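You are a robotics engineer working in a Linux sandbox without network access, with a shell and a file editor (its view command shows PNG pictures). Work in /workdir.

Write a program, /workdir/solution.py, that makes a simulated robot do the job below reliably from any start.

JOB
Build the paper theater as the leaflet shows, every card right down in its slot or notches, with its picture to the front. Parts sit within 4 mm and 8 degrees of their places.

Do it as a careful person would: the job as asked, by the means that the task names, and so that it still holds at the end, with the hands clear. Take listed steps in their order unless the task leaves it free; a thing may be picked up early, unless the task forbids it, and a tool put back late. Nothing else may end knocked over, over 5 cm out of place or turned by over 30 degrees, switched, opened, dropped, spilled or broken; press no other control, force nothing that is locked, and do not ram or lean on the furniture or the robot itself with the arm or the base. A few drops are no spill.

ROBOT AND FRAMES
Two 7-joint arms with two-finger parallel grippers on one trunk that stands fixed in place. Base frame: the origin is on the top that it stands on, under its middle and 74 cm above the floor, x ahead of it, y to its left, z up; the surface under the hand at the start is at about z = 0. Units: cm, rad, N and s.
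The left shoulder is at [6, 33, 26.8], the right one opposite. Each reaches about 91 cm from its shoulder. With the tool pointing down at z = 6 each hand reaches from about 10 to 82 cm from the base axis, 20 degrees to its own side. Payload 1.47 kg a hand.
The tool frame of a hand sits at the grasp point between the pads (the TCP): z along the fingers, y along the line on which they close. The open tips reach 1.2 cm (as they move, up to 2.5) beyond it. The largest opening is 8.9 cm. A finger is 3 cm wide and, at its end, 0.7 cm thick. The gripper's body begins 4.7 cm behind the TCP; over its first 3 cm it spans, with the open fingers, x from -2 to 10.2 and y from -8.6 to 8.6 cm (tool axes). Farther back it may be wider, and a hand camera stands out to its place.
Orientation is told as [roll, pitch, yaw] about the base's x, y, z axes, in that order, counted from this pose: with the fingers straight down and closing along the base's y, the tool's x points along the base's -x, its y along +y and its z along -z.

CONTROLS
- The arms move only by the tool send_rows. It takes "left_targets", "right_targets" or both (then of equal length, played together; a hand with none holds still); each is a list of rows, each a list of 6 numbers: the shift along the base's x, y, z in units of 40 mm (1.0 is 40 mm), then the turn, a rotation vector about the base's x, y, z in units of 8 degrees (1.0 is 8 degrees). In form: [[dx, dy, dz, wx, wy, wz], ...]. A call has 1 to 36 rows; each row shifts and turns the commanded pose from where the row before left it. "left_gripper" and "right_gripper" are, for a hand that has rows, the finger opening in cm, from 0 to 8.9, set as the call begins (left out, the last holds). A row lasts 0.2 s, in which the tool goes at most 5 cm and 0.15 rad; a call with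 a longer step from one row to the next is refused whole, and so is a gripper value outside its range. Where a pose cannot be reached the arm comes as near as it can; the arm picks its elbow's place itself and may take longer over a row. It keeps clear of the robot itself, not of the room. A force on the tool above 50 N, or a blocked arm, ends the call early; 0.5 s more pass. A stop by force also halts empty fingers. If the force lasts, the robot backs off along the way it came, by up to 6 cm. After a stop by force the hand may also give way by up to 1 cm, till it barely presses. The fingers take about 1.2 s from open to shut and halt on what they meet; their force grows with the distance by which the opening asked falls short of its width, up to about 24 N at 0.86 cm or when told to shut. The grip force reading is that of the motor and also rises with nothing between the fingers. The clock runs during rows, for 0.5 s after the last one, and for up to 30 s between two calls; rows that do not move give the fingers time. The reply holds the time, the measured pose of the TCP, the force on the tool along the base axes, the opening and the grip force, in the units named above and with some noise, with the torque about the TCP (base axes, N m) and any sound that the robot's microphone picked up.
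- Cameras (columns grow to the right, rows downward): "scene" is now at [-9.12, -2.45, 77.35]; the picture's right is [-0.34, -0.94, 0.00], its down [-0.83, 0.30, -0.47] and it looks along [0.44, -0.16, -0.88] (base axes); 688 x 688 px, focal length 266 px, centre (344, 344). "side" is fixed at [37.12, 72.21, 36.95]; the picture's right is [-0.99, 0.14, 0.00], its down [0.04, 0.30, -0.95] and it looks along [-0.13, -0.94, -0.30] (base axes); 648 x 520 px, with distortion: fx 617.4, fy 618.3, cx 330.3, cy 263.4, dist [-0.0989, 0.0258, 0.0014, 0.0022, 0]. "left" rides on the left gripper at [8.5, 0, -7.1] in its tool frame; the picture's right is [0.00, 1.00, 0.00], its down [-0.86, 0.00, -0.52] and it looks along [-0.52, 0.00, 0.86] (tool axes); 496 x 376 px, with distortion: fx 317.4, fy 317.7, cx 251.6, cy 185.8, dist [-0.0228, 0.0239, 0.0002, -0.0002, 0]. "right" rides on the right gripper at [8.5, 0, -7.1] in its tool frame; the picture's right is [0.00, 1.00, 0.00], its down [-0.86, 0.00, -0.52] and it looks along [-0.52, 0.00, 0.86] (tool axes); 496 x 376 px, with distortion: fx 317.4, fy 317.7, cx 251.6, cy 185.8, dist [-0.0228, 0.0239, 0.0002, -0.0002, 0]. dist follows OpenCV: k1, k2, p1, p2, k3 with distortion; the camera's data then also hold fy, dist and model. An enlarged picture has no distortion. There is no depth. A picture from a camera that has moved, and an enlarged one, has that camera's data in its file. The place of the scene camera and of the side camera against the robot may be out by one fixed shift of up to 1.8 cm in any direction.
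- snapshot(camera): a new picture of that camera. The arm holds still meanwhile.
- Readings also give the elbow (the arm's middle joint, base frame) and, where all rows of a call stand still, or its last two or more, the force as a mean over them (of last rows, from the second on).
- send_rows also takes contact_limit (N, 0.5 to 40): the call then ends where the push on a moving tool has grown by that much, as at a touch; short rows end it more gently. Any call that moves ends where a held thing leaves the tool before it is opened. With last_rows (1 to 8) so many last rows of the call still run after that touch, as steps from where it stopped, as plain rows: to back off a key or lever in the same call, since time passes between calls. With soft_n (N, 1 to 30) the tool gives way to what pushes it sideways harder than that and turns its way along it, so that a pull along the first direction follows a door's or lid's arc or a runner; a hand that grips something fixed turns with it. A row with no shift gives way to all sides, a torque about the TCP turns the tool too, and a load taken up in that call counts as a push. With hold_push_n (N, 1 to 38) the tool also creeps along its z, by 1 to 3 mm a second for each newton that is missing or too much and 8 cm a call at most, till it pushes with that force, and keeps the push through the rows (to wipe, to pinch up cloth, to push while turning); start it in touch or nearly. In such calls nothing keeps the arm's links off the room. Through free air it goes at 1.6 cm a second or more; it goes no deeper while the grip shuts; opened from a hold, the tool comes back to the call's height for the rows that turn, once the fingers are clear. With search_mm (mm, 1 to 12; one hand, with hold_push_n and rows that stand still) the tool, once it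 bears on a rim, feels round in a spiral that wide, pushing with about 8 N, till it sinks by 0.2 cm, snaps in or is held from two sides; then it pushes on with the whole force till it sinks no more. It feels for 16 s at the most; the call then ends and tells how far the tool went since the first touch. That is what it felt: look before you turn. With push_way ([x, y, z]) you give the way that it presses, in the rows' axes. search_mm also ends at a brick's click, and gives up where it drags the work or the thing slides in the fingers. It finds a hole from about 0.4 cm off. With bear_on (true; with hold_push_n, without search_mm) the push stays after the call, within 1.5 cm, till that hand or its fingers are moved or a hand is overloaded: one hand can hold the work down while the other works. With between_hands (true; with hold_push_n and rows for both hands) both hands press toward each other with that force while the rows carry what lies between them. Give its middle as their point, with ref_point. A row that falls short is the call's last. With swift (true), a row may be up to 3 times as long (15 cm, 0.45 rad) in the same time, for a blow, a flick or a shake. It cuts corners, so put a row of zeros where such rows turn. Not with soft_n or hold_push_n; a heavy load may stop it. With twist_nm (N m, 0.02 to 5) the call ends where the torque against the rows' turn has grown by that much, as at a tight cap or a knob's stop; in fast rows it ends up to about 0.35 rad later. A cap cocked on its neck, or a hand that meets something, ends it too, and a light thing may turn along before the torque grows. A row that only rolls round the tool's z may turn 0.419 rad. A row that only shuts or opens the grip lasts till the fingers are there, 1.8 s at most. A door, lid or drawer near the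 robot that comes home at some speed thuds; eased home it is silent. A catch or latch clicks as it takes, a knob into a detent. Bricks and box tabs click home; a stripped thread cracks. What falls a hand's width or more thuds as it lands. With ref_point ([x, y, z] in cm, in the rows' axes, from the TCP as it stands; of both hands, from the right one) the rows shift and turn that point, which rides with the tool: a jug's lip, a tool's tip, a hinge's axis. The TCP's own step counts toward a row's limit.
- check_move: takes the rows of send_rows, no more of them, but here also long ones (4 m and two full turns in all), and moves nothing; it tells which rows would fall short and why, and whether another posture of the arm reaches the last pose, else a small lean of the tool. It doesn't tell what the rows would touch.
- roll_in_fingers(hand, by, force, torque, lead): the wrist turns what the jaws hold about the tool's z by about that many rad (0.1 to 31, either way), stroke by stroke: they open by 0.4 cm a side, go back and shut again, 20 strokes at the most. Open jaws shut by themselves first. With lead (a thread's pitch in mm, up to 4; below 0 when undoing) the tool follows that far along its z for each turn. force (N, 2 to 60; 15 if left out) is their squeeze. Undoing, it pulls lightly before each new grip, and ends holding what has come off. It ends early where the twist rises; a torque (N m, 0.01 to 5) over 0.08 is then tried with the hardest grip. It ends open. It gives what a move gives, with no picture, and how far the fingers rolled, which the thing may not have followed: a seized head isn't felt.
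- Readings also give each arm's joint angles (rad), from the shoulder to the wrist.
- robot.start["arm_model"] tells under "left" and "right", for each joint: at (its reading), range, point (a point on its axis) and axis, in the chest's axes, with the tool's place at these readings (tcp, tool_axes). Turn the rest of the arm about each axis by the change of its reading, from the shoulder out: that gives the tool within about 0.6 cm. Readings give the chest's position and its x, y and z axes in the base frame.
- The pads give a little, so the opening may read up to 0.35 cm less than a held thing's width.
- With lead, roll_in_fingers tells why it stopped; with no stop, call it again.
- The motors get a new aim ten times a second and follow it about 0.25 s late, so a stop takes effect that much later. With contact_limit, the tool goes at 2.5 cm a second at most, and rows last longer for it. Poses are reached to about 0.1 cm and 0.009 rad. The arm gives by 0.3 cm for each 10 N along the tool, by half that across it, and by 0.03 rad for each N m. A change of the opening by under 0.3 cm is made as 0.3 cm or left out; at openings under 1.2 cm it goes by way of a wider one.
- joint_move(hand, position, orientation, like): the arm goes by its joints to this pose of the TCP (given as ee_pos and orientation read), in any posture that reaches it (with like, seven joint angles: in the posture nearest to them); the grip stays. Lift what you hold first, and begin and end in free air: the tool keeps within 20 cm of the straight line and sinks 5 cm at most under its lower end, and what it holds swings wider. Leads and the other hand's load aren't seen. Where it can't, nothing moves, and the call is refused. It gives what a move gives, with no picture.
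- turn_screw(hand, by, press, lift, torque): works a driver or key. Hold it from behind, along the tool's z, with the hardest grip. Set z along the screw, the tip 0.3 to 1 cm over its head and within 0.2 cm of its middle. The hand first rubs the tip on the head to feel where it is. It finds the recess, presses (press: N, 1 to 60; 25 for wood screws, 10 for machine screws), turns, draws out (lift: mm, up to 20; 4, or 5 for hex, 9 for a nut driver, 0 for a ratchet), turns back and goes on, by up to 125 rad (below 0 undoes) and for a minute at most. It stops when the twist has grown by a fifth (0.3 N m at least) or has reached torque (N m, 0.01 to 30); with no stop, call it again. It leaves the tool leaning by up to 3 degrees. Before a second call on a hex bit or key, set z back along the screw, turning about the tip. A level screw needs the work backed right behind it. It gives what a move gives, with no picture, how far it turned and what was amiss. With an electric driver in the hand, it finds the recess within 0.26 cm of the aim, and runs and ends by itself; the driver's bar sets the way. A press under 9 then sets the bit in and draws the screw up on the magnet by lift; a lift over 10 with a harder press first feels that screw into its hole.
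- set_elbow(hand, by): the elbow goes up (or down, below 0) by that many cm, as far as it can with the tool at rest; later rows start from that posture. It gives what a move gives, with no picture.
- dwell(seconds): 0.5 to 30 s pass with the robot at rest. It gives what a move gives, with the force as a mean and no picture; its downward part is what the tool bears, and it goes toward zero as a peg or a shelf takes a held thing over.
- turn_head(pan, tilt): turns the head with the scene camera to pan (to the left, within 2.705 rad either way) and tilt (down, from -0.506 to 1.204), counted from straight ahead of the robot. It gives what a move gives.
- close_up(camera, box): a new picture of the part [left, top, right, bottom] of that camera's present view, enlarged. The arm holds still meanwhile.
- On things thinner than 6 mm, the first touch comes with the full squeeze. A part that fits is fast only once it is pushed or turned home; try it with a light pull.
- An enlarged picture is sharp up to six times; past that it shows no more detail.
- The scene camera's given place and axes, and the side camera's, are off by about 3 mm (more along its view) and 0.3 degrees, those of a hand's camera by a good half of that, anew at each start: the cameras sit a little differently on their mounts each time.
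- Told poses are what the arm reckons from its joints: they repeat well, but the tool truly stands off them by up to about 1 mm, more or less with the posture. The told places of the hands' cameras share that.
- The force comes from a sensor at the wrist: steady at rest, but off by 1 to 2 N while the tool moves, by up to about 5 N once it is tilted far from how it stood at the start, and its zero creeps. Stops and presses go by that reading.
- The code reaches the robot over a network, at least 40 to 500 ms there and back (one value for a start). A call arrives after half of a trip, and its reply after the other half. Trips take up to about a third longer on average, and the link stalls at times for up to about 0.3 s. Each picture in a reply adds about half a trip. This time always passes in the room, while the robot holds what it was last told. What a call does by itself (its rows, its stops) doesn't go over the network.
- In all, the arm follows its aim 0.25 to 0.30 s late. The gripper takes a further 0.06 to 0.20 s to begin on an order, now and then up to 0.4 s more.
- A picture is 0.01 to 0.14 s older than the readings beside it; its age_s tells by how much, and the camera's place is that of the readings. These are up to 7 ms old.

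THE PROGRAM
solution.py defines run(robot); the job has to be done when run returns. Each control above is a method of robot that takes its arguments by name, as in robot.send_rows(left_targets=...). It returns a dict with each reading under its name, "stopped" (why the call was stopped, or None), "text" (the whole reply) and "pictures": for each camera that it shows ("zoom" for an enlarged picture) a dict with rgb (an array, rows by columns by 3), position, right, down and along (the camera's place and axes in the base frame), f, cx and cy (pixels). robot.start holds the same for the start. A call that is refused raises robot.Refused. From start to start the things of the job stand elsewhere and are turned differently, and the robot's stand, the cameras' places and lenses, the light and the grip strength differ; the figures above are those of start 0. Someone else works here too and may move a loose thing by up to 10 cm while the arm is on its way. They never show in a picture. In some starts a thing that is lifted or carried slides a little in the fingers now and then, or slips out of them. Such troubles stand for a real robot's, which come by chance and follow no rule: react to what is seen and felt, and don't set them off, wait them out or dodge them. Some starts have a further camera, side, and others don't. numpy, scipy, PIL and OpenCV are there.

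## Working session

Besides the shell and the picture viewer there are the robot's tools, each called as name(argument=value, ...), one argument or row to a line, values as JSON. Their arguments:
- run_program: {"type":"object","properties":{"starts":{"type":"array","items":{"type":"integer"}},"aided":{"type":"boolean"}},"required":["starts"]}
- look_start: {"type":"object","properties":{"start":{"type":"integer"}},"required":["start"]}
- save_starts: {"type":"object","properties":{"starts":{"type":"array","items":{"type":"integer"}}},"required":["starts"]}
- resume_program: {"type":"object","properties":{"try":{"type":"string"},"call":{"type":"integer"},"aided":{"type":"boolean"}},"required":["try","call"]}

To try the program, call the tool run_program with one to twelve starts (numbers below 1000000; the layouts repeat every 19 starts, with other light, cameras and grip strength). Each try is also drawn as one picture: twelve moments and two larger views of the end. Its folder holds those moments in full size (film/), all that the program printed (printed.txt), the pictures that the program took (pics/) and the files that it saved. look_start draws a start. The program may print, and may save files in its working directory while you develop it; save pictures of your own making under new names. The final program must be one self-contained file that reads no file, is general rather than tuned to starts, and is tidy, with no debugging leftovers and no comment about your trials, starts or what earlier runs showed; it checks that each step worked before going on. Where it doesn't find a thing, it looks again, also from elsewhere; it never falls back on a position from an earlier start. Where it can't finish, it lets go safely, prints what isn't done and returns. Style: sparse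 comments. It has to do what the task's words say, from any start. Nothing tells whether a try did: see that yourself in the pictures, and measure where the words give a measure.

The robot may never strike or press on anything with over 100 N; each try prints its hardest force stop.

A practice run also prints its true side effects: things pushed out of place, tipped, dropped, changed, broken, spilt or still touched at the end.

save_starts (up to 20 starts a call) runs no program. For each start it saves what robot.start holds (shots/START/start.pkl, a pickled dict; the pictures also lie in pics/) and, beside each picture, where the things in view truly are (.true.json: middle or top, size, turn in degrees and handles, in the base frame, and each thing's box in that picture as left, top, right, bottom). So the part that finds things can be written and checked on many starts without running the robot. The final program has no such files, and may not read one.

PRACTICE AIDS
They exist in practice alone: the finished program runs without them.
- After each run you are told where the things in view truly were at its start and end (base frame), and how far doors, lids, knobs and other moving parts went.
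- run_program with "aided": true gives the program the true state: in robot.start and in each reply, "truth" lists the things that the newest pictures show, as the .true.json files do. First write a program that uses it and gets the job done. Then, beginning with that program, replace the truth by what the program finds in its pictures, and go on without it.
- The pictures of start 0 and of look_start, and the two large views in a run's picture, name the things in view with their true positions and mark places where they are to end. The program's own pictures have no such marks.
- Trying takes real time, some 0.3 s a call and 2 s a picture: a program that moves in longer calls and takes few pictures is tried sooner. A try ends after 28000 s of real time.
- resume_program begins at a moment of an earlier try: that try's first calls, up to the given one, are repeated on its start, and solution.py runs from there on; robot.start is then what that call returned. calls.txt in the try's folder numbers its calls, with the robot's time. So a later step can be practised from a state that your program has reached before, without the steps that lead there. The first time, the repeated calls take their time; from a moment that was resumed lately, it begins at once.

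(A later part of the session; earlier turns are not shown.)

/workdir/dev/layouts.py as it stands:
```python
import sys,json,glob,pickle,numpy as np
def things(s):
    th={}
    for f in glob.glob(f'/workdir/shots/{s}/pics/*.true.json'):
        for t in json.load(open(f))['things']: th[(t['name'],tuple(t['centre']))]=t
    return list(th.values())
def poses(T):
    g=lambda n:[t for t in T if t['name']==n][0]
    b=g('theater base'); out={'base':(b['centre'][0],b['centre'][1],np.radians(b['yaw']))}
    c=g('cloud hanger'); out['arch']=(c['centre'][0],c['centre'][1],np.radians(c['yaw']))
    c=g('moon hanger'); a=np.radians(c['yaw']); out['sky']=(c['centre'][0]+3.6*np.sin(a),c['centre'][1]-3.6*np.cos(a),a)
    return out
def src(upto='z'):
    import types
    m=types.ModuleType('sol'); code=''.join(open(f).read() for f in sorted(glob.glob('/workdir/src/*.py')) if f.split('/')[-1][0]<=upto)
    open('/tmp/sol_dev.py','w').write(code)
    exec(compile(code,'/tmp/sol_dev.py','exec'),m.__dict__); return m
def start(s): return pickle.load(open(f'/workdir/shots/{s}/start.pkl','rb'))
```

```bash
cd /workdir; cat src/d_rig.py; cat src/e_job.py; cat dev/mk.py dev/wrap.py dev/rl.py
```

```text
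# ---------------------------------------------------------------- the robot's controls

class Rig:
    """The robot's controls and readings in terms of poses."""

    def __init__(self, robot):
        self.robot = robot
        self.state = dict(robot.start)
        self.head = View(robot.start["pictures"]["scene"])

    def call(self, control, **arguments):
        try:
            reply = getattr(self.robot, control)(**arguments)
        except self.robot.Refused as refusal:
            raise Trouble(f"{control} was refused: {refusal}") from refusal
        self.state.update(reply)
        return reply

    def tool(self, hand):
        pose = shift(*self.state[f"{hand}_ee_pos"])
        pose[:3, :3] = Rotation.from_euler("xyz", self.state[f"{hand}_orientation"]).as_matrix()
        return pose @ TOOL_DOWN

    def joints(self, hand):
        return np.array(self.state[f"{hand}_joint angles"])

    def opening(self, hand):
        return self.state[f"{hand}_opening"]

    def rows(self, hand, rows, opening=None, limit=None):
        """Sends rows; tells whether all of them were played."""
        for first in range(0, len(rows), 36):
            arguments = {f"{hand}_targets": np.asarray(rows[first:first + 36], float).tolist()}
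            if opening is not None:
                arguments[f"{hand}_gripper"] = opening
            if limit is not None:
                arguments["contact_limit"] = limit
            if self.call("send_rows", **arguments)["stopped"]:
                return False
        return True

    def line(self, hand, pose, pace=2.5, limit=None, rest=0):
        """Goes straight to a pose, so many cm a row; tells whether it got there unhindered."""
        now = self.tool(hand)
        way, twist = pose[:3, 3] - now[:3, 3], rotvec(pose @ inverse(now))
        count = max(1, math.ceil(norm(way) / pace), math.ceil(norm(twist) / min(0.12, 0.06 * pace)))
        return self.rows(hand, [np.r_[way / 4, twist / deg(8)] / count] * count + [np.zeros(6)] * rest, limit=limit)

    def rise(self, hand, by, pace=2.5, limit=None):
        return self.line(hand, shift(z=by) @ self.tool(hand), pace, limit)

    def fingers(self, hand, opening):
        self.rows(hand, [np.zeros(6)] * 3, opening)

    def swing(self, hand, pose, posture):
        """Goes by the joints; tells whether it got there unhindered."""
        angles = Rotation.from_matrix((pose @ TOOL_DOWN)[:3, :3]).as_euler("xyz")
        return not self.call("joint_move", hand=hand, position=pose[:3, 3].tolist(), orientation=angles.tolist(),
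                             like=posture.tolist())["stopped"]

    def snapshot(self, camera):
        return View(self.call("snapshot", camera=camera)["pictures"][camera])

    def face_the_table(self):
        self.call("turn_head", pan=0.0, tilt=1.0)
        self.head = self.snapshot("scene")

    def close_up(self, points):
        """An enlarged scene picture that takes in some points."""
        pixels = self.head.project(points)
        size = np.array(self.head.rgb.shape[1::-1])
        half = np.clip(np.ptp(pixels, axis=0).max() / 2, size.min() / 12, size.min() / 2)
        middle = np.clip((pixels.min(0) + pixels.max(0)) / 2, half, size - half)
        box = np.round(np.r_[middle - half, middle + half]).astype(int).tolist()
        return View(self.call("close_up", camera="scene", box=box)["pictures"]["zoom"])


# ---------------------------------------------------------------- the job

WIDE_OPEN = 8.8
SHOW_AT = (38, 0, 42)
TABLE = ((30, -5), (24, 58))


class Moved(Trouble):
    """A board is not where it was."""


class Missed(Trouble):
    """A card did not go into its slot or notches."""


class Builder:
    def __init__(self, robot):
        self.rig = Rig(robot)
        self.boards, self.cards = make_boards(), make_kit()
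        self.planner = Planner(robot.start, self.boards, self.cards)
        self.mount_error = {hand: np.eye(4) for hand in HANDS}
        self.head_error = {hand: np.zeros(3) for hand in HANDS}
        self.shows = {}
        self.hand, self.card, self.hold = None, None, None

    # ------------------------------------------------------------ getting about

    def load(self, hand):
        """Points of the card that a hand carries, in its tool frame."""
        if self.card is not None and hand == self.hand:
            return apply(self.hold, self.card.points[::5])
        return None

    def clear_upward(self, hand):
        """Lifts a hand, and what it holds, above the cards."""
        lowest = self.planner.gaps(hand, self.rig.joints(hand)[None], self.load(hand))[2][0]
        if lowest < CRUISE - 2:
            self.rig.rise(hand, CRUISE - lowest)

    def travel(self, hand, posture):
        if np.abs(self.rig.joints(hand) - posture).max() < 0.03:
            return
        self.clear_upward(hand)
        for q in self.planner.route(hand, self.rig.joints(hand), posture, self.load(hand)):
            if not self.rig.swing(hand, self.planner.arms[hand].tool_poses(q[None])[0], q):
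                raise Trouble(f"the {hand} arm was stopped on its way")

    def park(self, *hands):
        for hand in hands:
            if np.abs(self.rig.joints(hand) - PARKED).max() > 0.3:
                self.travel(hand, PARKED)

    def go(self, hand, station):
        self.park(other_hand(hand))
        self.travel(hand, station.posture)

    def descend(self, hand, pose):
        """Goes down to a pose in what should be free air."""
        for _ in range(2):
            if self.rig.line(hand, pose, 0.5, 5, rest=1):
                return
            self.rig.rise(hand, 0.5)
        raise Trouble("the hand met something on its way down")

    # ------------------------------------------------------------ finding the boards

    def cards_on(self, board):
        return [(card, card.place) for card in self.cards if self.boards.get(card.board) is board]

    def own_view(self, hand):
        """A hand camera's picture, without what the fingers and their card hide."""
        view, tool = self.rig.snapshot(hand), self.rig.tool(hand)
        view.pose = view.pose @ self.mount_error[hand]
        solids = finger_solids(tool, self.rig.opening(hand))
        if self.load(hand) is not None:
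            solids += card_solids(self.card, tool @ self.hold)
        return view.behind(solids)

    def search(self, view, board):
        """Looks for a board in a picture: anywhere at first, later round its last place."""
        last, cards = board.pose, self.cards_on(board)
        fits = []
        for guess in board_guesses(view, board, *(TABLE if last is None else (last[:2, 3], (13, 13))), 3):
            for pose in (guess, guess @ turn(z=np.pi)):
                if last is not None and abs(wrap(yaw_of(pose) - yaw_of(last))) > 1.2:
                    continue
                fit = fit_board(view, board, pose, cards, 2)
                if fit.quality > 0.65 and fit.count > 70 and (last is not None or self.is_known_by_its_cards(view, fit, cards)):
                    fits.append(fit)
        if fits:
            board.pose = max(fits, key=lambda fit: fit.quality + fit.count / 500).pose
        return bool(fits)

    @staticmethod
    def is_known_by_its_cards(view, fit, cards):
        if not cards:
            return fit.quality > 0.8
        card, local = max(cards, key=lambda item: item[0].height)
        share, in_sight = tint_share(view, card, fit.pose @ local)
        return share > 0.45 and in_sight > 0.7

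    def lookouts(self, near):
        """Pictures of the table, from the head and then from the hands."""
        for x, y in near:
            yield self.rig.close_up(corners((x - 24, x + 24, y - 30, y + 30, 0, 2)))
        for x, y in near:
            for hand in sorted(HANDS, key=lambda hand: -y * self.planner.arms[hand].side):
                poses = [shift(x, y, 36) @ turn(z=yaw) @ shift(-12) @ TOOL_DOWN for yaw in np.radians([0, 60, -60, 180])]
                try:
                    self.go(hand, self.planner.best_station(hand, poses))
                except Trouble:
                    continue
                if self.load(hand) is None:
                    self.rig.fingers(hand, WIDE_OPEN)
                yield self.own_view(hand)

    def find(self, *boards):
        self.park(*HANDS)
        near = [board.pose[:2, 3] for board in boards if board.pose is not None]
        missing = list(boards)
        for view in self.lookouts(near or [(30, -5), (30, 25), (28, -38)]):
            missing = [board for board in missing if not self.search(view, board)]
            if not missing:
                return
        raise Trouble(f"the {missing[0].name} was not found")

    def look(self, hand, board, reaches=(0, 1.5)):
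        """Takes a board's pose anew from the hand above it."""
        view = self.own_view(hand)
        for reach in reaches:
            fit = fit_board(view, board, board.pose, self.cards_on(board), reach)
            if fit.quality > 0.7 and fit.count > 25:
                board.pose = fit.pose
                return
        self.clear_upward(hand)
        if not self.search(self.own_view(hand), board):
            self.find(board)
        raise Moved(f"the {board.name} keeps moving")

    # ------------------------------------------------------------ the cameras' errors

    def calibrate_mount(self, hand):
        """Turns the hand above the bare base, which shows how its camera truly sits."""
        base = self.boards["base"]
        x, y = base.pose[:2, 3]
        poses = [shift(max(x, 20), y, 22) @ turn(z=yaw) @ TOOL_DOWN for yaw in np.radians([0, 90, 180, 270])]
        posture = self.planner.best_station(hand, poses).posture
        self.park(other_hand(hand))
        self.rig.fingers(hand, WIDE_OPEN)
        views = []
        for roll in (-2.3, -0.77, 0.77, 2.3):
            self.travel(hand, np.r_[posture[:6], roll])
            self.rig.rows(hand, [np.zeros(6)])
            views.append(self.own_view(hand))
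        for view in views[::-1]:
            fits = [fit_board(view, base, base.pose @ turn(z=yaw), [], 3) for yaw in (0, np.pi)]
            error, fit = camera_fix(views, base, max(fits, key=lambda fit: fit.quality).pose)
            if fit.quality > 0.8:
                self.mount_error[hand], base.pose = self.mount_error[hand] @ error, fit.pose
                return
        if not self.search(views[-1], base):
            self.find(base)
        raise Moved(f"the {base.name} keeps moving")

    def calibrate_head(self, hand):
        """Shows a bare finger to the head camera, which tells how far off that camera's place is."""
        sight = self.rig.head.pose[:3, 3] - SHOW_AT
        facing_head = shift(*SHOW_AT) @ turn(y=math.atan2(sight[2], -sight[0]))
        self.shows[hand] = [self.planner.station(hand, facing_head @ turn(z=yaw) @ TOOL_DOWN)
                            for yaw in (np.pi / 2, -np.pi / 2)]
        self.go(hand, min(self.shows[hand], key=lambda station: station.cost))
        self.rig.fingers(hand, 0.3)
        tool = self.rig.tool(hand)
        view = self.rig.close_up(apply(tool, corners((-5, 5, 0, 0, -7, 6))))
        side = math.copysign(1, view.eye(tool)[1])
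        told = tool @ shift(0, 0.87 * side, TIP) @ turn(x=-np.pi / 2) @ turn(y=0 if side > 0 else np.pi)
        seen, edges = told, finger_edges()
        for reach in (2.6, 0.6):
            seen = vote(view, seen, edges, DARK, reach, 0.005)
        fit = refine(view, seen, edges, DARK, (1, 1, 0.01, 1e-4, 1e-4, 0.003))
        if fit.quality < 0.6:
            raise Trouble("the head camera does not make out the finger")
        self.head_error[hand] = told[:3, 3] - fit.pose[:3, 3]

    # ------------------------------------------------------------ one card

    def check_grip(self):
        if not 0.12 < self.rig.opening(self.hand) < 0.55:
            self.card = None
            raise Trouble("the card is not in the fingers")

    def pick(self, card, plan):
        hand, board = plan.hand, self.boards[card.board]
        self.go(hand, plan.pick)
        self.rig.fingers(hand, pick_opening(card))
        planned = board.pose
        self.look(hand, board)
        if norm((board.pose - planned)[:2, 3]) > 3:
            raise Moved(f"the {board.name} keeps moving")
        fingers_in = card.height - apply(inverse(plan.hold), corners(hand_boxes(0)[0]))[:, 2].min()
        self.descend(hand, board.pose @ card.place @ shift(z=fingers_in + 1) @ inverse(plan.hold))
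        self.look(hand, board)
        self.descend(hand, board.pose @ card.place @ shift(z=fingers_in + 0.4) @ inverse(plan.hold))
        self.descend(hand, board.pose @ card.place @ inverse(plan.hold))
        self.rig.fingers(hand, 0)
        self.hand, self.card, self.hold = hand, card, plan.hold
        self.check_grip()
        self.rig.rise(hand, 2, 0.4)
        card.board = None
        self.rig.rise(hand, CRUISE - 2.5)
        self.check_grip()

    def show(self, toward):
        """Holds the card up to the head camera to see how it sits in the fingers."""
        hand, card = self.hand, self.card
        now = self.rig.joints(hand)
        self.go(hand, min(self.shows[hand], key=lambda show: 99 if show.posture is None else
                          show.cost + norm(show.posture - now) + norm(show.posture - toward)))
        self.rig.rows(hand, [np.zeros(6)])
        self.check_grip()
        tool = self.rig.tool(hand)
        around = corners((-card.half_width - 3, card.half_width + 3, 0, 0, -3.5, card.height + 2))
        view = self.rig.close_up(apply(tool @ self.hold, around) - self.head_error[hand])
        view.pose = shift(*self.head_error[hand]) @ view.pose
        view = view.behind(finger_solids(tool, 0.3))
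        fit = None
        for guess, reach, swing in [(np.eye(4), 0.7, 0.08)] + [(shift(z=down) @ turn(y=angle), 1.6, 0.2)
                                                              for down in (0, 1.2) for angle in (0, 0.3, -0.3)]:
            option = fit_card(view, card, tool @ guess @ self.hold, reach, swing, depth=1)
            fit = option if fit is None or option.quality > fit.quality else fit
            if fit.quality > 0.93:
                break
        if fit.quality < 0.7:
            raise Trouble("the head camera does not make out the card in the fingers")
        eye, hold = view.eye(tool), inverse(tool) @ fit.pose
        along_sight = -hold[1, 3] * eye / eye[1]
        self.head_error[hand] += tool[:3, :3] @ along_sight
        self.hold = shift(*along_sight) @ hold

    def tool_for(self, pose):
        return pose @ inverse(self.hold)

    def height_above(self, pose):
        """How far the held card is above a pose."""
        return (inverse(pose) @ self.rig.tool(self.hand) @ self.hold)[2, 3]

    def feed_in(self, goal, travel, engaged, tries):
        """Lowers the card until it engages; where it lands on a rim, lifts it and tries a little aside."""
        hand = self.hand
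        for aside in tries:
            aim = goal @ shift(*aside)
            for height in (travel + 0.6, travel + 0.25):
                self.rig.line(hand, self.tool_for(shift(z=height) @ aim), 0.25, 4)
            self.rig.line(hand, self.tool_for(shift(z=max(engaged - 0.2, 0)) @ aim), 0.12, 4)
            self.check_grip()
            above = self.height_above(goal)
            if above < engaged:
                return
            self.rig.rise(hand, max(travel + 0.9 - above, 0.5), 0.5)
        raise Missed("the card does not go in")

    def place(self, seat):
        hand, card, base = self.hand, self.card, self.boards["base"]
        station = self.planner.place_station(card, hand, self.hold, seat)
        if station.cost > TOO_COSTLY:
            raise Trouble("the hand does not reach the card's place")
        self.go(hand, station)
        self.check_grip()
        self.rig.rows(hand, [np.zeros(6)])
        planned = base.pose
        self.look(hand, base)
        if norm((base.pose - planned)[:2, 3]) > 3:
            raise Moved(f"the {base.name} keeps moving")
        early = card.release[2, 3]
        travel, engaged = card.travel - early, max(card.engaged - early, 0.15)
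        self.descend(hand, self.tool_for(base.pose @ seat @ shift(z=travel + 1.2) @ card.release))
        self.look(hand, base)
        goal = base.pose @ seat @ card.release
        self.feed_in(goal, travel, engaged, card.tries)
        if not early:
            self.rig.line(hand, self.tool_for(shift(z=-0.3) @ goal), 0.12, card.push)
        above = self.height_above(base.pose @ seat)
        self.rig.fingers(hand, RELEASE_OPENING)
        card.board, card.place, self.card = "base", seat, None
        self.rig.rise(hand, 3, 0.6)
        self.clear_upward(hand)
        return above

    def transfer(self, card):
        for _ in range(4):
            plan = self.planner.plan(card)
            try:
                self.pick(card, plan)
                break
            except Moved:
                continue
        for _ in range(4):
            self.show(plan.place.posture)
            try:
                return self.place(plan.seat)
            except (Moved, Missed):
                continue
        raise Trouble("the card does not go in")

    def prepare(self):
        self.park(*HANDS)
        self.rig.face_the_table()
        self.find(*self.boards.values())
        for hand in HANDS:
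            for _ in range(3):
                try:
                    self.calibrate_mount(hand)
                    break
                except Moved:
                    continue
            self.calibrate_head(hand)

    def build(self):
        self.prepare()
        for card in self.cards:
            self.transfer(card)
        self.park(*HANDS)


def run(robot):
    Builder(robot).build()
#!/usr/bin/env python3
# mk.py [final] [cards=0,1] [resume=run:call] [extra=file]
import sys,glob,pickle,base64
code=''.join(open(f).read() for f in sorted(glob.glob('/workdir/src/*.py')))
a=dict(x.split('=') if '=' in x else (x,1) for x in sys.argv[1:])
if 'final' not in a:
    code+=open('/workdir/dev/wrap.py').read()
    if 'cards' in a: code+="DEV['cards']=[%s]\n"%a['cards']
    if 'resume' in a:
        run,call=a['resume'].split(':'); d=pickle.load(open(glob.glob(f'/workdir/runs/{run}*/log.pkl')[0],'rb'))
        code+="DEV['resume']=%r\nDEV['start']=%r\n"%(base64.b64encode(d['states'][int(call)]),base64.b64encode(pickle.dumps({k:d['start'][k] for k in ('arm_model',)})))
    if 'extra' in a: code+=open(a['extra']).read()
compile(code,'solution.py','exec'); open('/workdir/solution.py','w').write(code); print(len(code.splitlines()),'lines')


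# ======== development wrapper (not part of the final program)
import pickle, traceback, time, base64
np.set_printoptions(precision=3, suppress=True, linewidth=220)
DEV = dict(cards=None, resume=None, extra=None)
class Proxy:
    def __init__(s, robot):
        s._r = robot; s.start = robot.start; s.Refused = robot.Refused; s.log = []; s.t = 0; s.truth = {}; s.n = 0; s.npic = 0
    def __getattr__(s, name):
        def f(**k):
            s.n += 1
            try: r = getattr(s._r, name)(**k)
            except s.Refused as e:
                print('   REFUSED', name, k, e); s.log.append((s.n, name, k, {'refused': str(e)})); raise
            s.t = r.get('t', s.t)
            s.npic += len(r.get('pictures') or {})
            slim = {a: b for a, b in r.items() if a != 'pictures'}
            slim['pictures'] = {c: {a: b for a, b in p.items() if a != 'rgb'} for c, p in (r.get('pictures') or {}).items()}
            s.log.append((s.n, name, k, slim))
            if r.get('stopped') and 'as much as was asked' not in r['stopped']: print('   STOP #%d' % s.n, name, r['stopped'][:200])
            for key in r:
                if 'sound' in key or 'hear' in key: print('   SOUND #%d' % s.n, key, r[key])
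            return r
        return f
def fp(p): return '(%.2f %.2f %.2f°)' % (p[0, 3], p[1, 3], math.degrees(yaw_of(p)))
def wrap_method(cls, name, after):
    orig = getattr(cls, name)
    def f(self, *a, **k):
        try: r = orig(self, *a, **k)
        except Exception as e:
            print('   ! #%d %s: %s %s' % (PX.n, name, type(e).__name__, e)); raise
        if after: after(self, r, *a, **k)
        return r
    setattr(cls, name, f)
_fit_board, _fit_card, _camera_fix = fit_board, fit_card, camera_fix
LAST = {}; FITS = []
def fit_board(view, board, pose, cards, reach):
    r = _fit_board(view, board, pose, cards, reach); LAST['b'] = (r, inverse(pose) @ r.pose, reach)
    FITS.append(('board', PX.npic, [k for k, b in BD.boards.items() if b is board][0], view.pose, pose, [(c.name, l) for c, l in cards], reach, tuple(r), np.packbits(view.clear))); return r
def fit_card(view, card, pose, *a, **k):
    r = _fit_card(view, card, pose, *a, **k); LAST['c'] = r
    FITS.append(('card', PX.npic, card.name, view.pose, pose, a, k, tuple(r), np.packbits(view.clear))); return r
def camera_fix(*a):
    r = _camera_fix(*a); print('  camera_fix', r[0][:3, 3], rotvec(r[0]) * 1000, fp(r[1].pose), 'q%.2f n%d' % r[1][1:]); return r
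def _look(self, r, hand, board, *a, **k):
    f, d, reach = LAST['b']; print('  #%d look %s q%.2f n%d reach %g d%s' % (PX.n, fp(board.pose), f.quality, f.count, reach, fp(d)))
def _show(self, r, *a):
    d = inverse(LAST['hold']) @ self.hold; print('  #%d show q%.2f d' % (PX.n, LAST['c'].quality), d[[0, 2], 3], '%.2f°' % math.degrees(rotvec(d)[1]), 'head', self.head_error[self.hand])
def _plan(self, p, card, *a):
    LAST['hold'] = p.hold; t = inverse(p.hold)
    print('== %s #%d t%.0f %s cost %.1f lean %.0f u %.1f' % (card.name, PX.n, PX.t, p.hand, p.cost, math.degrees(math.atan2(-t[0, 2], -t[2, 2])), t[0, 3]))
    STATES[PX.n] = snapshot_state(BD)
STATES = {}
def snapshot_state(b):
    return pickle.dumps(dict(boards={k: v.pose for k, v in b.boards.items()}, cards=[(c.board, c.place) for c in b.cards], mount=b.mount_error, head=b.head_error,
        shows={h: [tuple(s) for s in v] for h, v in b.shows.items()}, headview={k: (v if k not in ('rgb', 'clear') else None) for k, v in b.rig.head.__dict__.items()}))
def restore_state(b, blob):
    d = pickle.loads(base64.b64decode(blob))
    for k, v in d['boards'].items(): b.boards[k].pose = v
    for c, (bo, pl) in zip(b.cards, d['cards']): c.board, c.place = bo, pl
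    b.mount_error, b.head_error = d['mount'], d['head']; b.shows = {h: [Station(*s) for s in v] for h, v in d['shows'].items()}
    b.rig.head.__dict__.update({k: v for k, v in d['headview'].items() if v is not None})
_line = Rig.line
def line(self, hand, pose, pace=2.5, limit=None, rest=0):
    r = _line(self, hand, pose, pace, limit, rest)
    if pace < 0.3 or not r:
        hold = BD.hold if BD.card is not None else np.eye(4)
        e = inverse(pose @ hold) @ self.tool(hand) @ hold
        print('    #%d line %s z%.2f err' % (PX.n, 'ok  ' if r else 'STOP', (self.tool(hand) @ hold)[2, 3]), np.round(e[:3, 3], 2), np.round(rotvec(e) * 1000), 'F', self.state[hand + '_ft_force'], self.opening(hand))
    return r
Rig.line = line
_swing = Rig.swing
def swing(self, hand, pose, posture):
    r = _swing(self, hand, pose, posture); d = self.joints(hand) - posture
    if np.abs(d).max() > 0.15: print('    #%d swing posture off' % PX.n, d)
    return r
Rig.swing = swing
wrap_method(Builder, 'look', _look); wrap_method(Builder, 'show', _show); wrap_method(Planner, 'plan', _plan)
wrap_method(Builder, 'search', lambda s, r, v, b: r and print('  #%d found' % PX.n, b.name, fp(b.pose)))
wrap_method(Builder, 'calibrate_head', lambda s, r, h: print('  head', h, s.head_error[h]))
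wrap_method(Planner, 'route', lambda s, r, *a: len(r) > 1 and print('    detour'))
for _n in ('pick', 'place', 'calibrate_mount', 'find'): wrap_method(Builder, _n, None)
_init = Builder.__init__
def init(self, robot):
    global BD
    _init(self, robot); BD = self
    if DEV['resume']:
        restore_state(self, DEV['resume']); self.prepare = lambda: None
Builder.__init__ = init
_transfer = Builder.transfer
def transfer(self, card):
    if card.board == 'base' or (DEV['cards'] is not None and self.cards.index(card) not in DEV['cards']): return
    r = _transfer(self, card); print('  -> %s t%.0f' % (r, PX.t))
    if DEV['extra']: DEV['extra'](self, card)
    return r
Builder.transfer = transfer
_run = run
def run(robot):
    global PX
    PX = Proxy(robot)
    if DEV['resume'] and 'arm_model' not in robot.start: PX.start = {**pickle.loads(base64.b64decode(DEV['start'])), **{k: v for k, v in robot.start.items() if k != 'pictures'}}
    if DEV['resume']: PX.start = dict(PX.start); PX.start['pictures'] = {'scene': dict(rgb=np.zeros((688, 688, 3), np.uint8), right=[1,0,0], down=[0,1,0], along=[0,0,1], position=[0,0,0], f=1, cx=1, cy=1)}
    t0 = time.process_time()
    try: _run(PX)
    except Exception: traceback.print_exc(file=__import__('sys').stdout)
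    finally:
        print('END t%.0f calls %d pics %d cpu %.0f' % (PX.t, PX.n, PX.npic, time.process_time() - t0))
        pickle.dump(dict(log=PX.log, states=STATES, fits=FITS, start={k: v for k, v in PX.start.items() if k != 'pictures'}), open('log.pkl', 'wb'))
import sys,glob,pickle,cv2,numpy as np
sys.path.insert(0,'/workdir/dev')
from layouts import *
from mont import mont
np.set_printoptions(precision=3,suppress=True,linewidth=220)
class Run:
    def __init__(s,run):
        s.dir=glob.glob(f'/workdir/runs/{run}*')[0]; d=pickle.load(open(s.dir+'/log.pkl','rb')); s.__dict__.update(d)
        files=sorted(f for f in glob.glob(s.dir+'/pics/*.png') if not f.split('/')[-1].startswith('000_'))
        s.pics={}; s.call={}; i=0; s.reading={}; last=s.start
        for n,name,k,r in s.log:
            if 'left_ee_pos' in r: last=r
            for c,p in r.get('pictures',{}).items():
                i+=1; s.pics[i]=dict(p,file=files[i-1],cam=c,n=n); s.reading[i]=last
    def pic(s,i):
        p=s.pics[i]; return dict(p,rgb=cv2.imread(p['file'])[:,:,::-1].copy())
    def at(s,n): return [i for i,p in s.pics.items() if p['n']==n][0]
    def fitview(s,S,f):
        v=S.View(s.pic(f[1])); v.pose=f[3]; v.clear=np.unpackbits(f[-1])[:v.clear.size].reshape(v.clear.shape); return v
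```

```bash
cd /workdir; ls runs runs/006*; cat runs/006*/printed.txt | head -150
```

```text
runs:
002_start8
003_start8
004_start11
005_start11
006_start11
007_start11

runs/006_start11:
calls.txt
film
film.png
log.pkl
pics
printed.txt
solution.py
  #5 found theater base (36.29 -1.57 -96.02°)
  #5 found holder with the night sky (40.07 -30.89 -97.64°)
  #6 found holder with the stage arch (41.19 24.09 -73.84°)
    #8 swing posture off [-0.164 -0.001  0.165  0.001  0.005 -0.001 -0.004]
    #11 swing posture off [-0.197 -0.001  0.196  0.001  0.003 -0.001 -0.003]
    #14 swing posture off [-0.229  0.     0.226 -0.001  0.005  0.002  0.   ]
    #17 swing posture off [-0.258 -0.001  0.256  0.001  0.01  -0.    -0.008]
  camera_fix [-0.16  -0.046 -0.022] [2.326 2.258 1.543] (36.01 -1.39 -96.06°) q0.96 n1182
  head left [-0.294  0.013 -0.373]
  camera_fix [-0.077  0.071 -0.192] [1.717 1.222 0.808] (36.01 -1.41 -96.16°) q0.96 n1170
  head right [-0.28  -0.008 -0.361]
== night sky #39 t68 right cost 0.0 lean 0 u -0.0
  #42 look (39.66 -30.35 -97.93°) q0.89 n86 reach 0 d(-0.48 -0.49 -0.28°)
  #44 look (39.55 -30.34 -97.75°) q0.88 n74 reach 0 d(0.01 -0.11 0.17°)
  #52 show q0.95 d [-0.024  0.073] -0.22° head [ 0.123 -0.008 -0.671]
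  #55 look (35.99 -1.40 -96.13°) q1.00 n181 reach 0 d(-0.00 -0.02 0.03°)
  #57 look (35.96 -1.41 -95.99°) q0.71 n205 reach 0 d(0.01 -0.03 0.14°)
    #58 line ok   z2.80 err [0.04 0.04 0.  ] [ 2. -4. -2.] F [0.3, -0.2, -0.5] 0.28
    #59 line ok   z2.42 err [-0.01  0.05 -0.03] [ 2. -2. -2.] F [0.3, -0.2, -0.3] 0.28
    #60 line STOP z2.13 err [-0.03  0.08  0.48] [ 3. -2.  1.] F [0.2, 0.0, -0.2] 0.32
    #62 line ok   z2.81 err [-0.11  0.05  0.01] [ 2.  7. -2.] F [0.2, -0.2, -0.5] 0.28
    #63 line ok   z2.47 err [ 0.06 -0.03  0.02] [-5. -4. -2.] F [0.3, -0.1, -0.1] 0.28
    #64 line STOP z1.88 err [-0.01  0.01  0.23] [-5.  0. -2.] F [-0.1, -0.1, -0.3] 0.28
    #66 line ok   z2.80 err [-0.02  0.01  0.  ] [ 4.  1. -3.] F [0.1, -0.3, -0.6] 0.28
    #67 line ok   z2.38 err [-0.02  0.05 -0.07] [4. 0. 7.] F [0.5, -0.1, -0.4] 0.28
    #68 line STOP z2.28 err [0.02 0.07 0.63] [ 2. -3.  5.] F [0.1, -0.6, 0.5] 0.28
   ! #69 place: Missed the card does not go in
  #73 show q0.99 d [-0.013  0.076] -0.21° head [ 0.136 -0.008 -0.68 ]
    #74 swing posture off [-0.18  -0.001  0.177  0.001  0.007  0.001 -0.003]
  #76 look (35.98 -1.37 -96.03°) q1.00 n195 reach 0 d(-0.05 0.02 -0.05°)
  #78 look (35.93 -1.45 -95.94°) q0.74 n205 reach 0 d(0.08 -0.05 0.10°)
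    #79 line ok   z2.78 err [-0.02  0.07 -0.02] [ 5.  1. -3.] F [0.4, -0.2, -0.2] 0.28
    #80 line ok   z2.47 err [-0.01 -0.08  0.02] [-3.  1.  6.] F [0.4, 0.1, -0.5] 0.28
    #81 line STOP z2.29 err [-0.01 -0.03  0.64] [-3. -1.  6.] F [0.2, -0.6, 0.9] 0.28
    #83 line ok   z2.70 err [ 0.07  0.   -0.1 ] [-4. -7. -3.] F [0.1, -0.3, -0.3] 0.28
    #84 line ok   z2.48 err [-0.04  0.03  0.03] [ 5.  1. -3.] F [0.2, 0.0, -0.3] 0.28
    #85 line ok   z1.64 err [-0.04  0.05 -0.01] [-2.  1. -3.] F [-1.0, -0.1, -0.3] 0.28
    #86 line ok   z0.79 err [-0.01  0.09  0.39] [ 3. -1. -4.] F [-0.2, -1.8, 6.2] 0.28
  -> 0.0862113970618168 t158
== hill #90 t158 left cost 0.8 lean -36 u -9.7
  #94 look (41.01 24.12 -73.99°) q0.93 n99 reach 0 d(-0.08 -0.17 -0.15°)
  #96 look (41.02 24.20 -73.91°) q0.84 n79 reach 0 d(-0.08 0.03 0.08°)
  #104 show q0.97 d [0.101 0.042] -0.13° head [ 0.136  0.013 -0.703]
  #107 look (35.98 -1.42 -95.94°) q0.95 n182 reach 0 d(-0.03 0.05 -0.00°)
  #109 look (35.97 -1.35 -96.09°) q0.87 n141 reach 0 d(-0.07 -0.02 -0.15°)
    #110 line ok   z2.87 err [0.04 0.11 0.07] [ 2. -4.  2.] F [0.1, 0.2, -0.5] 0.28
    #111 line ok   z2.37 err [-0.02  0.05 -0.08] [2. 5. 2.] F [0.3, 0.1, -0.3] 0.28
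    #112 line ok   z1.81 err [-0.01 -0.02  0.16] [-2. -6.  3.] F [2.1, -0.3, 0.1] 0.28
    #113 line STOP z0.77 err [-0.01 -0.05  0.37] [-6. -1. -5.] F [0.2, -0.1, 0.7] 0.32
  -> 0.0669730478206354 t214
== pine tree #117 t214 right cost 0.6 lean -0 u 0.0
  #121 look (39.58 -30.19 -97.76°) q0.94 n204 reach 0 d(-0.15 0.02 -0.01°)
  #123 look (39.66 -30.02 -97.77°) q0.90 n154 reach 0 d(-0.18 0.05 -0.01°)
  #131 show q0.95 d [0.244 0.037] 0.09° head [ 0.161 -0.008 -0.7  ]
    #132 swing posture off [-0.181  0.001  0.179 -0.     0.005  0.    -0.002]
  #134 look (35.91 -1.44 -95.89°) q0.96 n122 reach 0 d(0.09 -0.05 0.20°)
  #136 look (35.93 -1.37 -95.94°) q0.72 n107 reach 0 d(-0.07 0.01 -0.05°)
    #137 line ok   z2.83 err [-0.04  0.03  0.03] [-2.  1. -3.] F [0.1, -0.1, 0.1] 0.28
    #138 line ok   z2.39 err [-0.03 -0.08 -0.06] [-2.  1. -3.] F [-0.1, -0.4, 0.1] 0.28
    #139 line ok   z1.65 err [ 0.05  0.08 -0.01] [ 5. -7.  6.] F [-0.8, -0.3, 0.6] 0.28
  -> 0.947113985317662 t266
== cottage #143 t266 left cost 2.2 lean 0 u -0.0
  #147 look (41.03 24.18 -73.91°) q0.93 n127 reach 0 d(0.03 0.00 -0.00°)
  #149 look (41.02 24.13 -73.93°) q1.00 n109 reach 0 d(0.04 -0.02 -0.02°)
  #157 show q1.00 d [-0.008  0.015] -0.08° head [ 0.217  0.013 -0.766]
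  #160 look (35.95 -1.37 -95.67°) q0.93 n141 reach 0 d(-0.01 0.01 0.27°)
  #162 look (35.83 -1.44 -95.41°) q0.76 n115 reach 0 d(0.09 -0.11 0.26°)
    #163 line ok   z2.83 err [-0.01  0.01  0.03] [-1. -2. -3.] F [0.2, -0.2, 0.2] 0.28
    #164 line ok   z2.42 err [-0.09 -0.06 -0.03] [2. 1. 2.] F [0.2, -0.1, 0.1] 0.28
    #165 line ok   z1.84 err [0.04 0.11 0.17] [ 2.  2. -2.] F [-0.1, 0.5, 3.2] 0.32
  -> 1.1356545196663266 t319
== hedgehog #169 t319 right cost 0.0 lean 0 u 0.5
  #173 look (39.57 -30.31 -97.77°) q0.94 n217 reach 0 d(0.30 -0.05 -0.00°)
  #175 look (39.57 -30.47 -97.81°) q0.97 n180 reach 0 d(0.16 0.02 -0.04°)
  #183 show q0.98 d [-0.103 -0.012] -0.73° head [ 0.213 -0.008 -0.74 ]
  #186 look (35.96 -1.42 -95.80°) q1.00 n139 reach 0 d(-0.03 0.13 -0.38°)
  #188 look (35.90 -1.50 -95.72°) q0.83 n102 reach 0 d(0.08 -0.05 0.08°)
    #189 line ok   z2.80 err [ 0.05 -0.02 -0.  ] [ 2. -1.  3.] F [-0.6, -0.1, 0.5] 0.28
    #190 line ok   z2.49 err [-0.    0.06  0.04] [ 2. -1.  3.] F [-0.8, -0.3, 0.0] 0.28
    #191 line ok   z1.69 err [-0.04 -0.    0.04] [-1. -1.  1.] F [1.6, -0.2, 0.9] 0.28
    #192 line STOP z0.78 err [-0.01 -0.02  0.38] [-5. -3.  2.] F [-0.1, -0.5, 0.9] 0.28
  -> 0.08425147780354969 t374
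== toadstool #196 t374 left cost 0.0 lean 0 u -0.0
  #200 look (41.10 24.10 -73.84°) q0.96 n205 reach 0 d(0.06 0.06 0.09°)
  #202 look (41.07 24.10 -73.85°) q0.88 n177 reach 0 d(-0.01 -0.02 -0.01°)
  #210 show q1.00 d [0.059 0.095] -0.73° head [ 0.165  0.013 -0.726]
  #213 look (35.87 -1.33 -95.54°) q1.00 n102 reach 0 d(-0.16 -0.05 0.18°)
  #215 look (35.79 -1.38 -95.22°) q0.90 n81 reach 0 d(0.05 -0.07 0.32°)
    #216 line ok   z2.86 err [ 0.04 -0.02  0.06] [ 4. -1. -6.] F [0.0, -0.2, 0.1] 0.32
    #217 line ok   z2.50 err [-0.01 -0.06  0.05] [-5. -1.  2.] F [-0.1, -0.5, 0.0] 0.32
    #218 line ok   z1.61 err [ 0.01  0.01 -0.04] [ 4. -1.  2.] F [0.2, -0.7, 0.0] 0.32
    #219 line ok   z0.72 err [-0.01  0.03  0.32] [2. 1. 2.] F [-1.4, 2.2, 6.4] 0.32
  -> 0.015190081487648222 t432
== fence #223 t432 right cost 0.2 lean 0 u -0.0
  #227 look (39.58 -30.28 -97.83°) q0.83 n190 reach 0 d(-0.20 -0.02 -0.03°)
  #229 look (39.56 -30.38 -97.68°) q1.00 n111 reach 0 d(0.11 -0.00 0.15°)
  #237 show q0.94 d [-0.059  0.057] -0.30° head [ 0.118 -0.008 -0.667]
  #240 look (35.86 -1.40 -95.62°) q1.00 n88 reach 0 d(0.01 0.06 -0.40°)
  #242 look (35.84 -1.46 -95.55°) q1.00 n57 reach 0 d(0.06 -0.01 0.07°)
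    #243 line ok   z2.85 err [-0.03 -0.07  0.05] [-2. -0. -4.] F [-0.4, 0.5, -0.2] 0.28
    #244 line ok   z2.45 err [-0.02  0.04 -0.  ] [ 7. -0. -2.] F [-0.8, 0.5, -0.2] 0.28
    #245 line ok   z1.63 err [-0.01  0.07 -0.02] [-2. -1. -2.] F [-0.8, 0.5, -0.1] 0.28
    #246 line ok   z0.77 err [-0.03  0.03  0.37] [ 2. -1.  1.] F [-0.3, -0.9, 6.9] 0.32
  -> 0.06727104173247689 t488
== stage arch #250 t488 left cost 0.0 lean 0 u -0.0
  #254 look (41.05 24.18 -73.90°) q0.88 n159 reach 0 d(-0.08 0.00 -0.04°)
  #256 look (41.05 24.08 -73.94°) q0.87 n137 reach 0 d(0.10 -0.03 -0.04°)
  #264 show q0.99 d [0.078 0.04 ] -0.21° head [ 0.111  0.013 -0.685]
  #270 found theater base (36.08 -1.54 -95.39°)
   ! #270 look: Moved the theater base keeps moving
   ! #270 place: Moved the theater base keeps moving
  #273 show q0.99 d [0.054 0.038] -0.25° head [ 0.081  0.013 -0.662]
  #279 found theater base (36.03 -1.54 -95.26°)
   ! #279 look: Moved the theater base keeps moving
   ! #279 place: Moved the theater base keeps moving
  #282 show q0.98 d [0.102 0.036] -0.20° head [ 0.097  0.013 -0.673]
  #288 found theater base (36.04 -1.55 -95.23°)
   ! #288 look: Moved the theater base keeps moving
   ! #288 place: Moved the theater base keeps moving
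  #291 show q0.99 d [0.095 0.047] -0.22° head [ 0.12   0.013 -0.691]
  #297 found theater base (36.05 -1.55 -95.18°)
   ! #297 look: Moved the theater base keeps moving
   ! #297 place: Moved the theater base keeps moving
Traceback (most recent call last):
  File "solution.py", line 1309, in run
    try: _run(PX)
         ~~~~^^^^
  File "solution.py", line 1204, in run
    Builder(robot).build()
    ~~~~~~~~~~~~~~~~~~~~^^
  File "solution.py", line 1199, in build
    self.transfer(card)
    ~~~~~~~~~~~~~^^^^^^
  File "solution.py", line 1298, in transfer
    r = _transfer(self, card); print('  -> %s t%.0f' % (r, PX.t))
  File "solution.py", line 1181, in transfer
    raise Trouble("the card does not go in")
<run_path>.Trouble: the card does not go in
END t568 calls 297 pics 76 cpu 11
```

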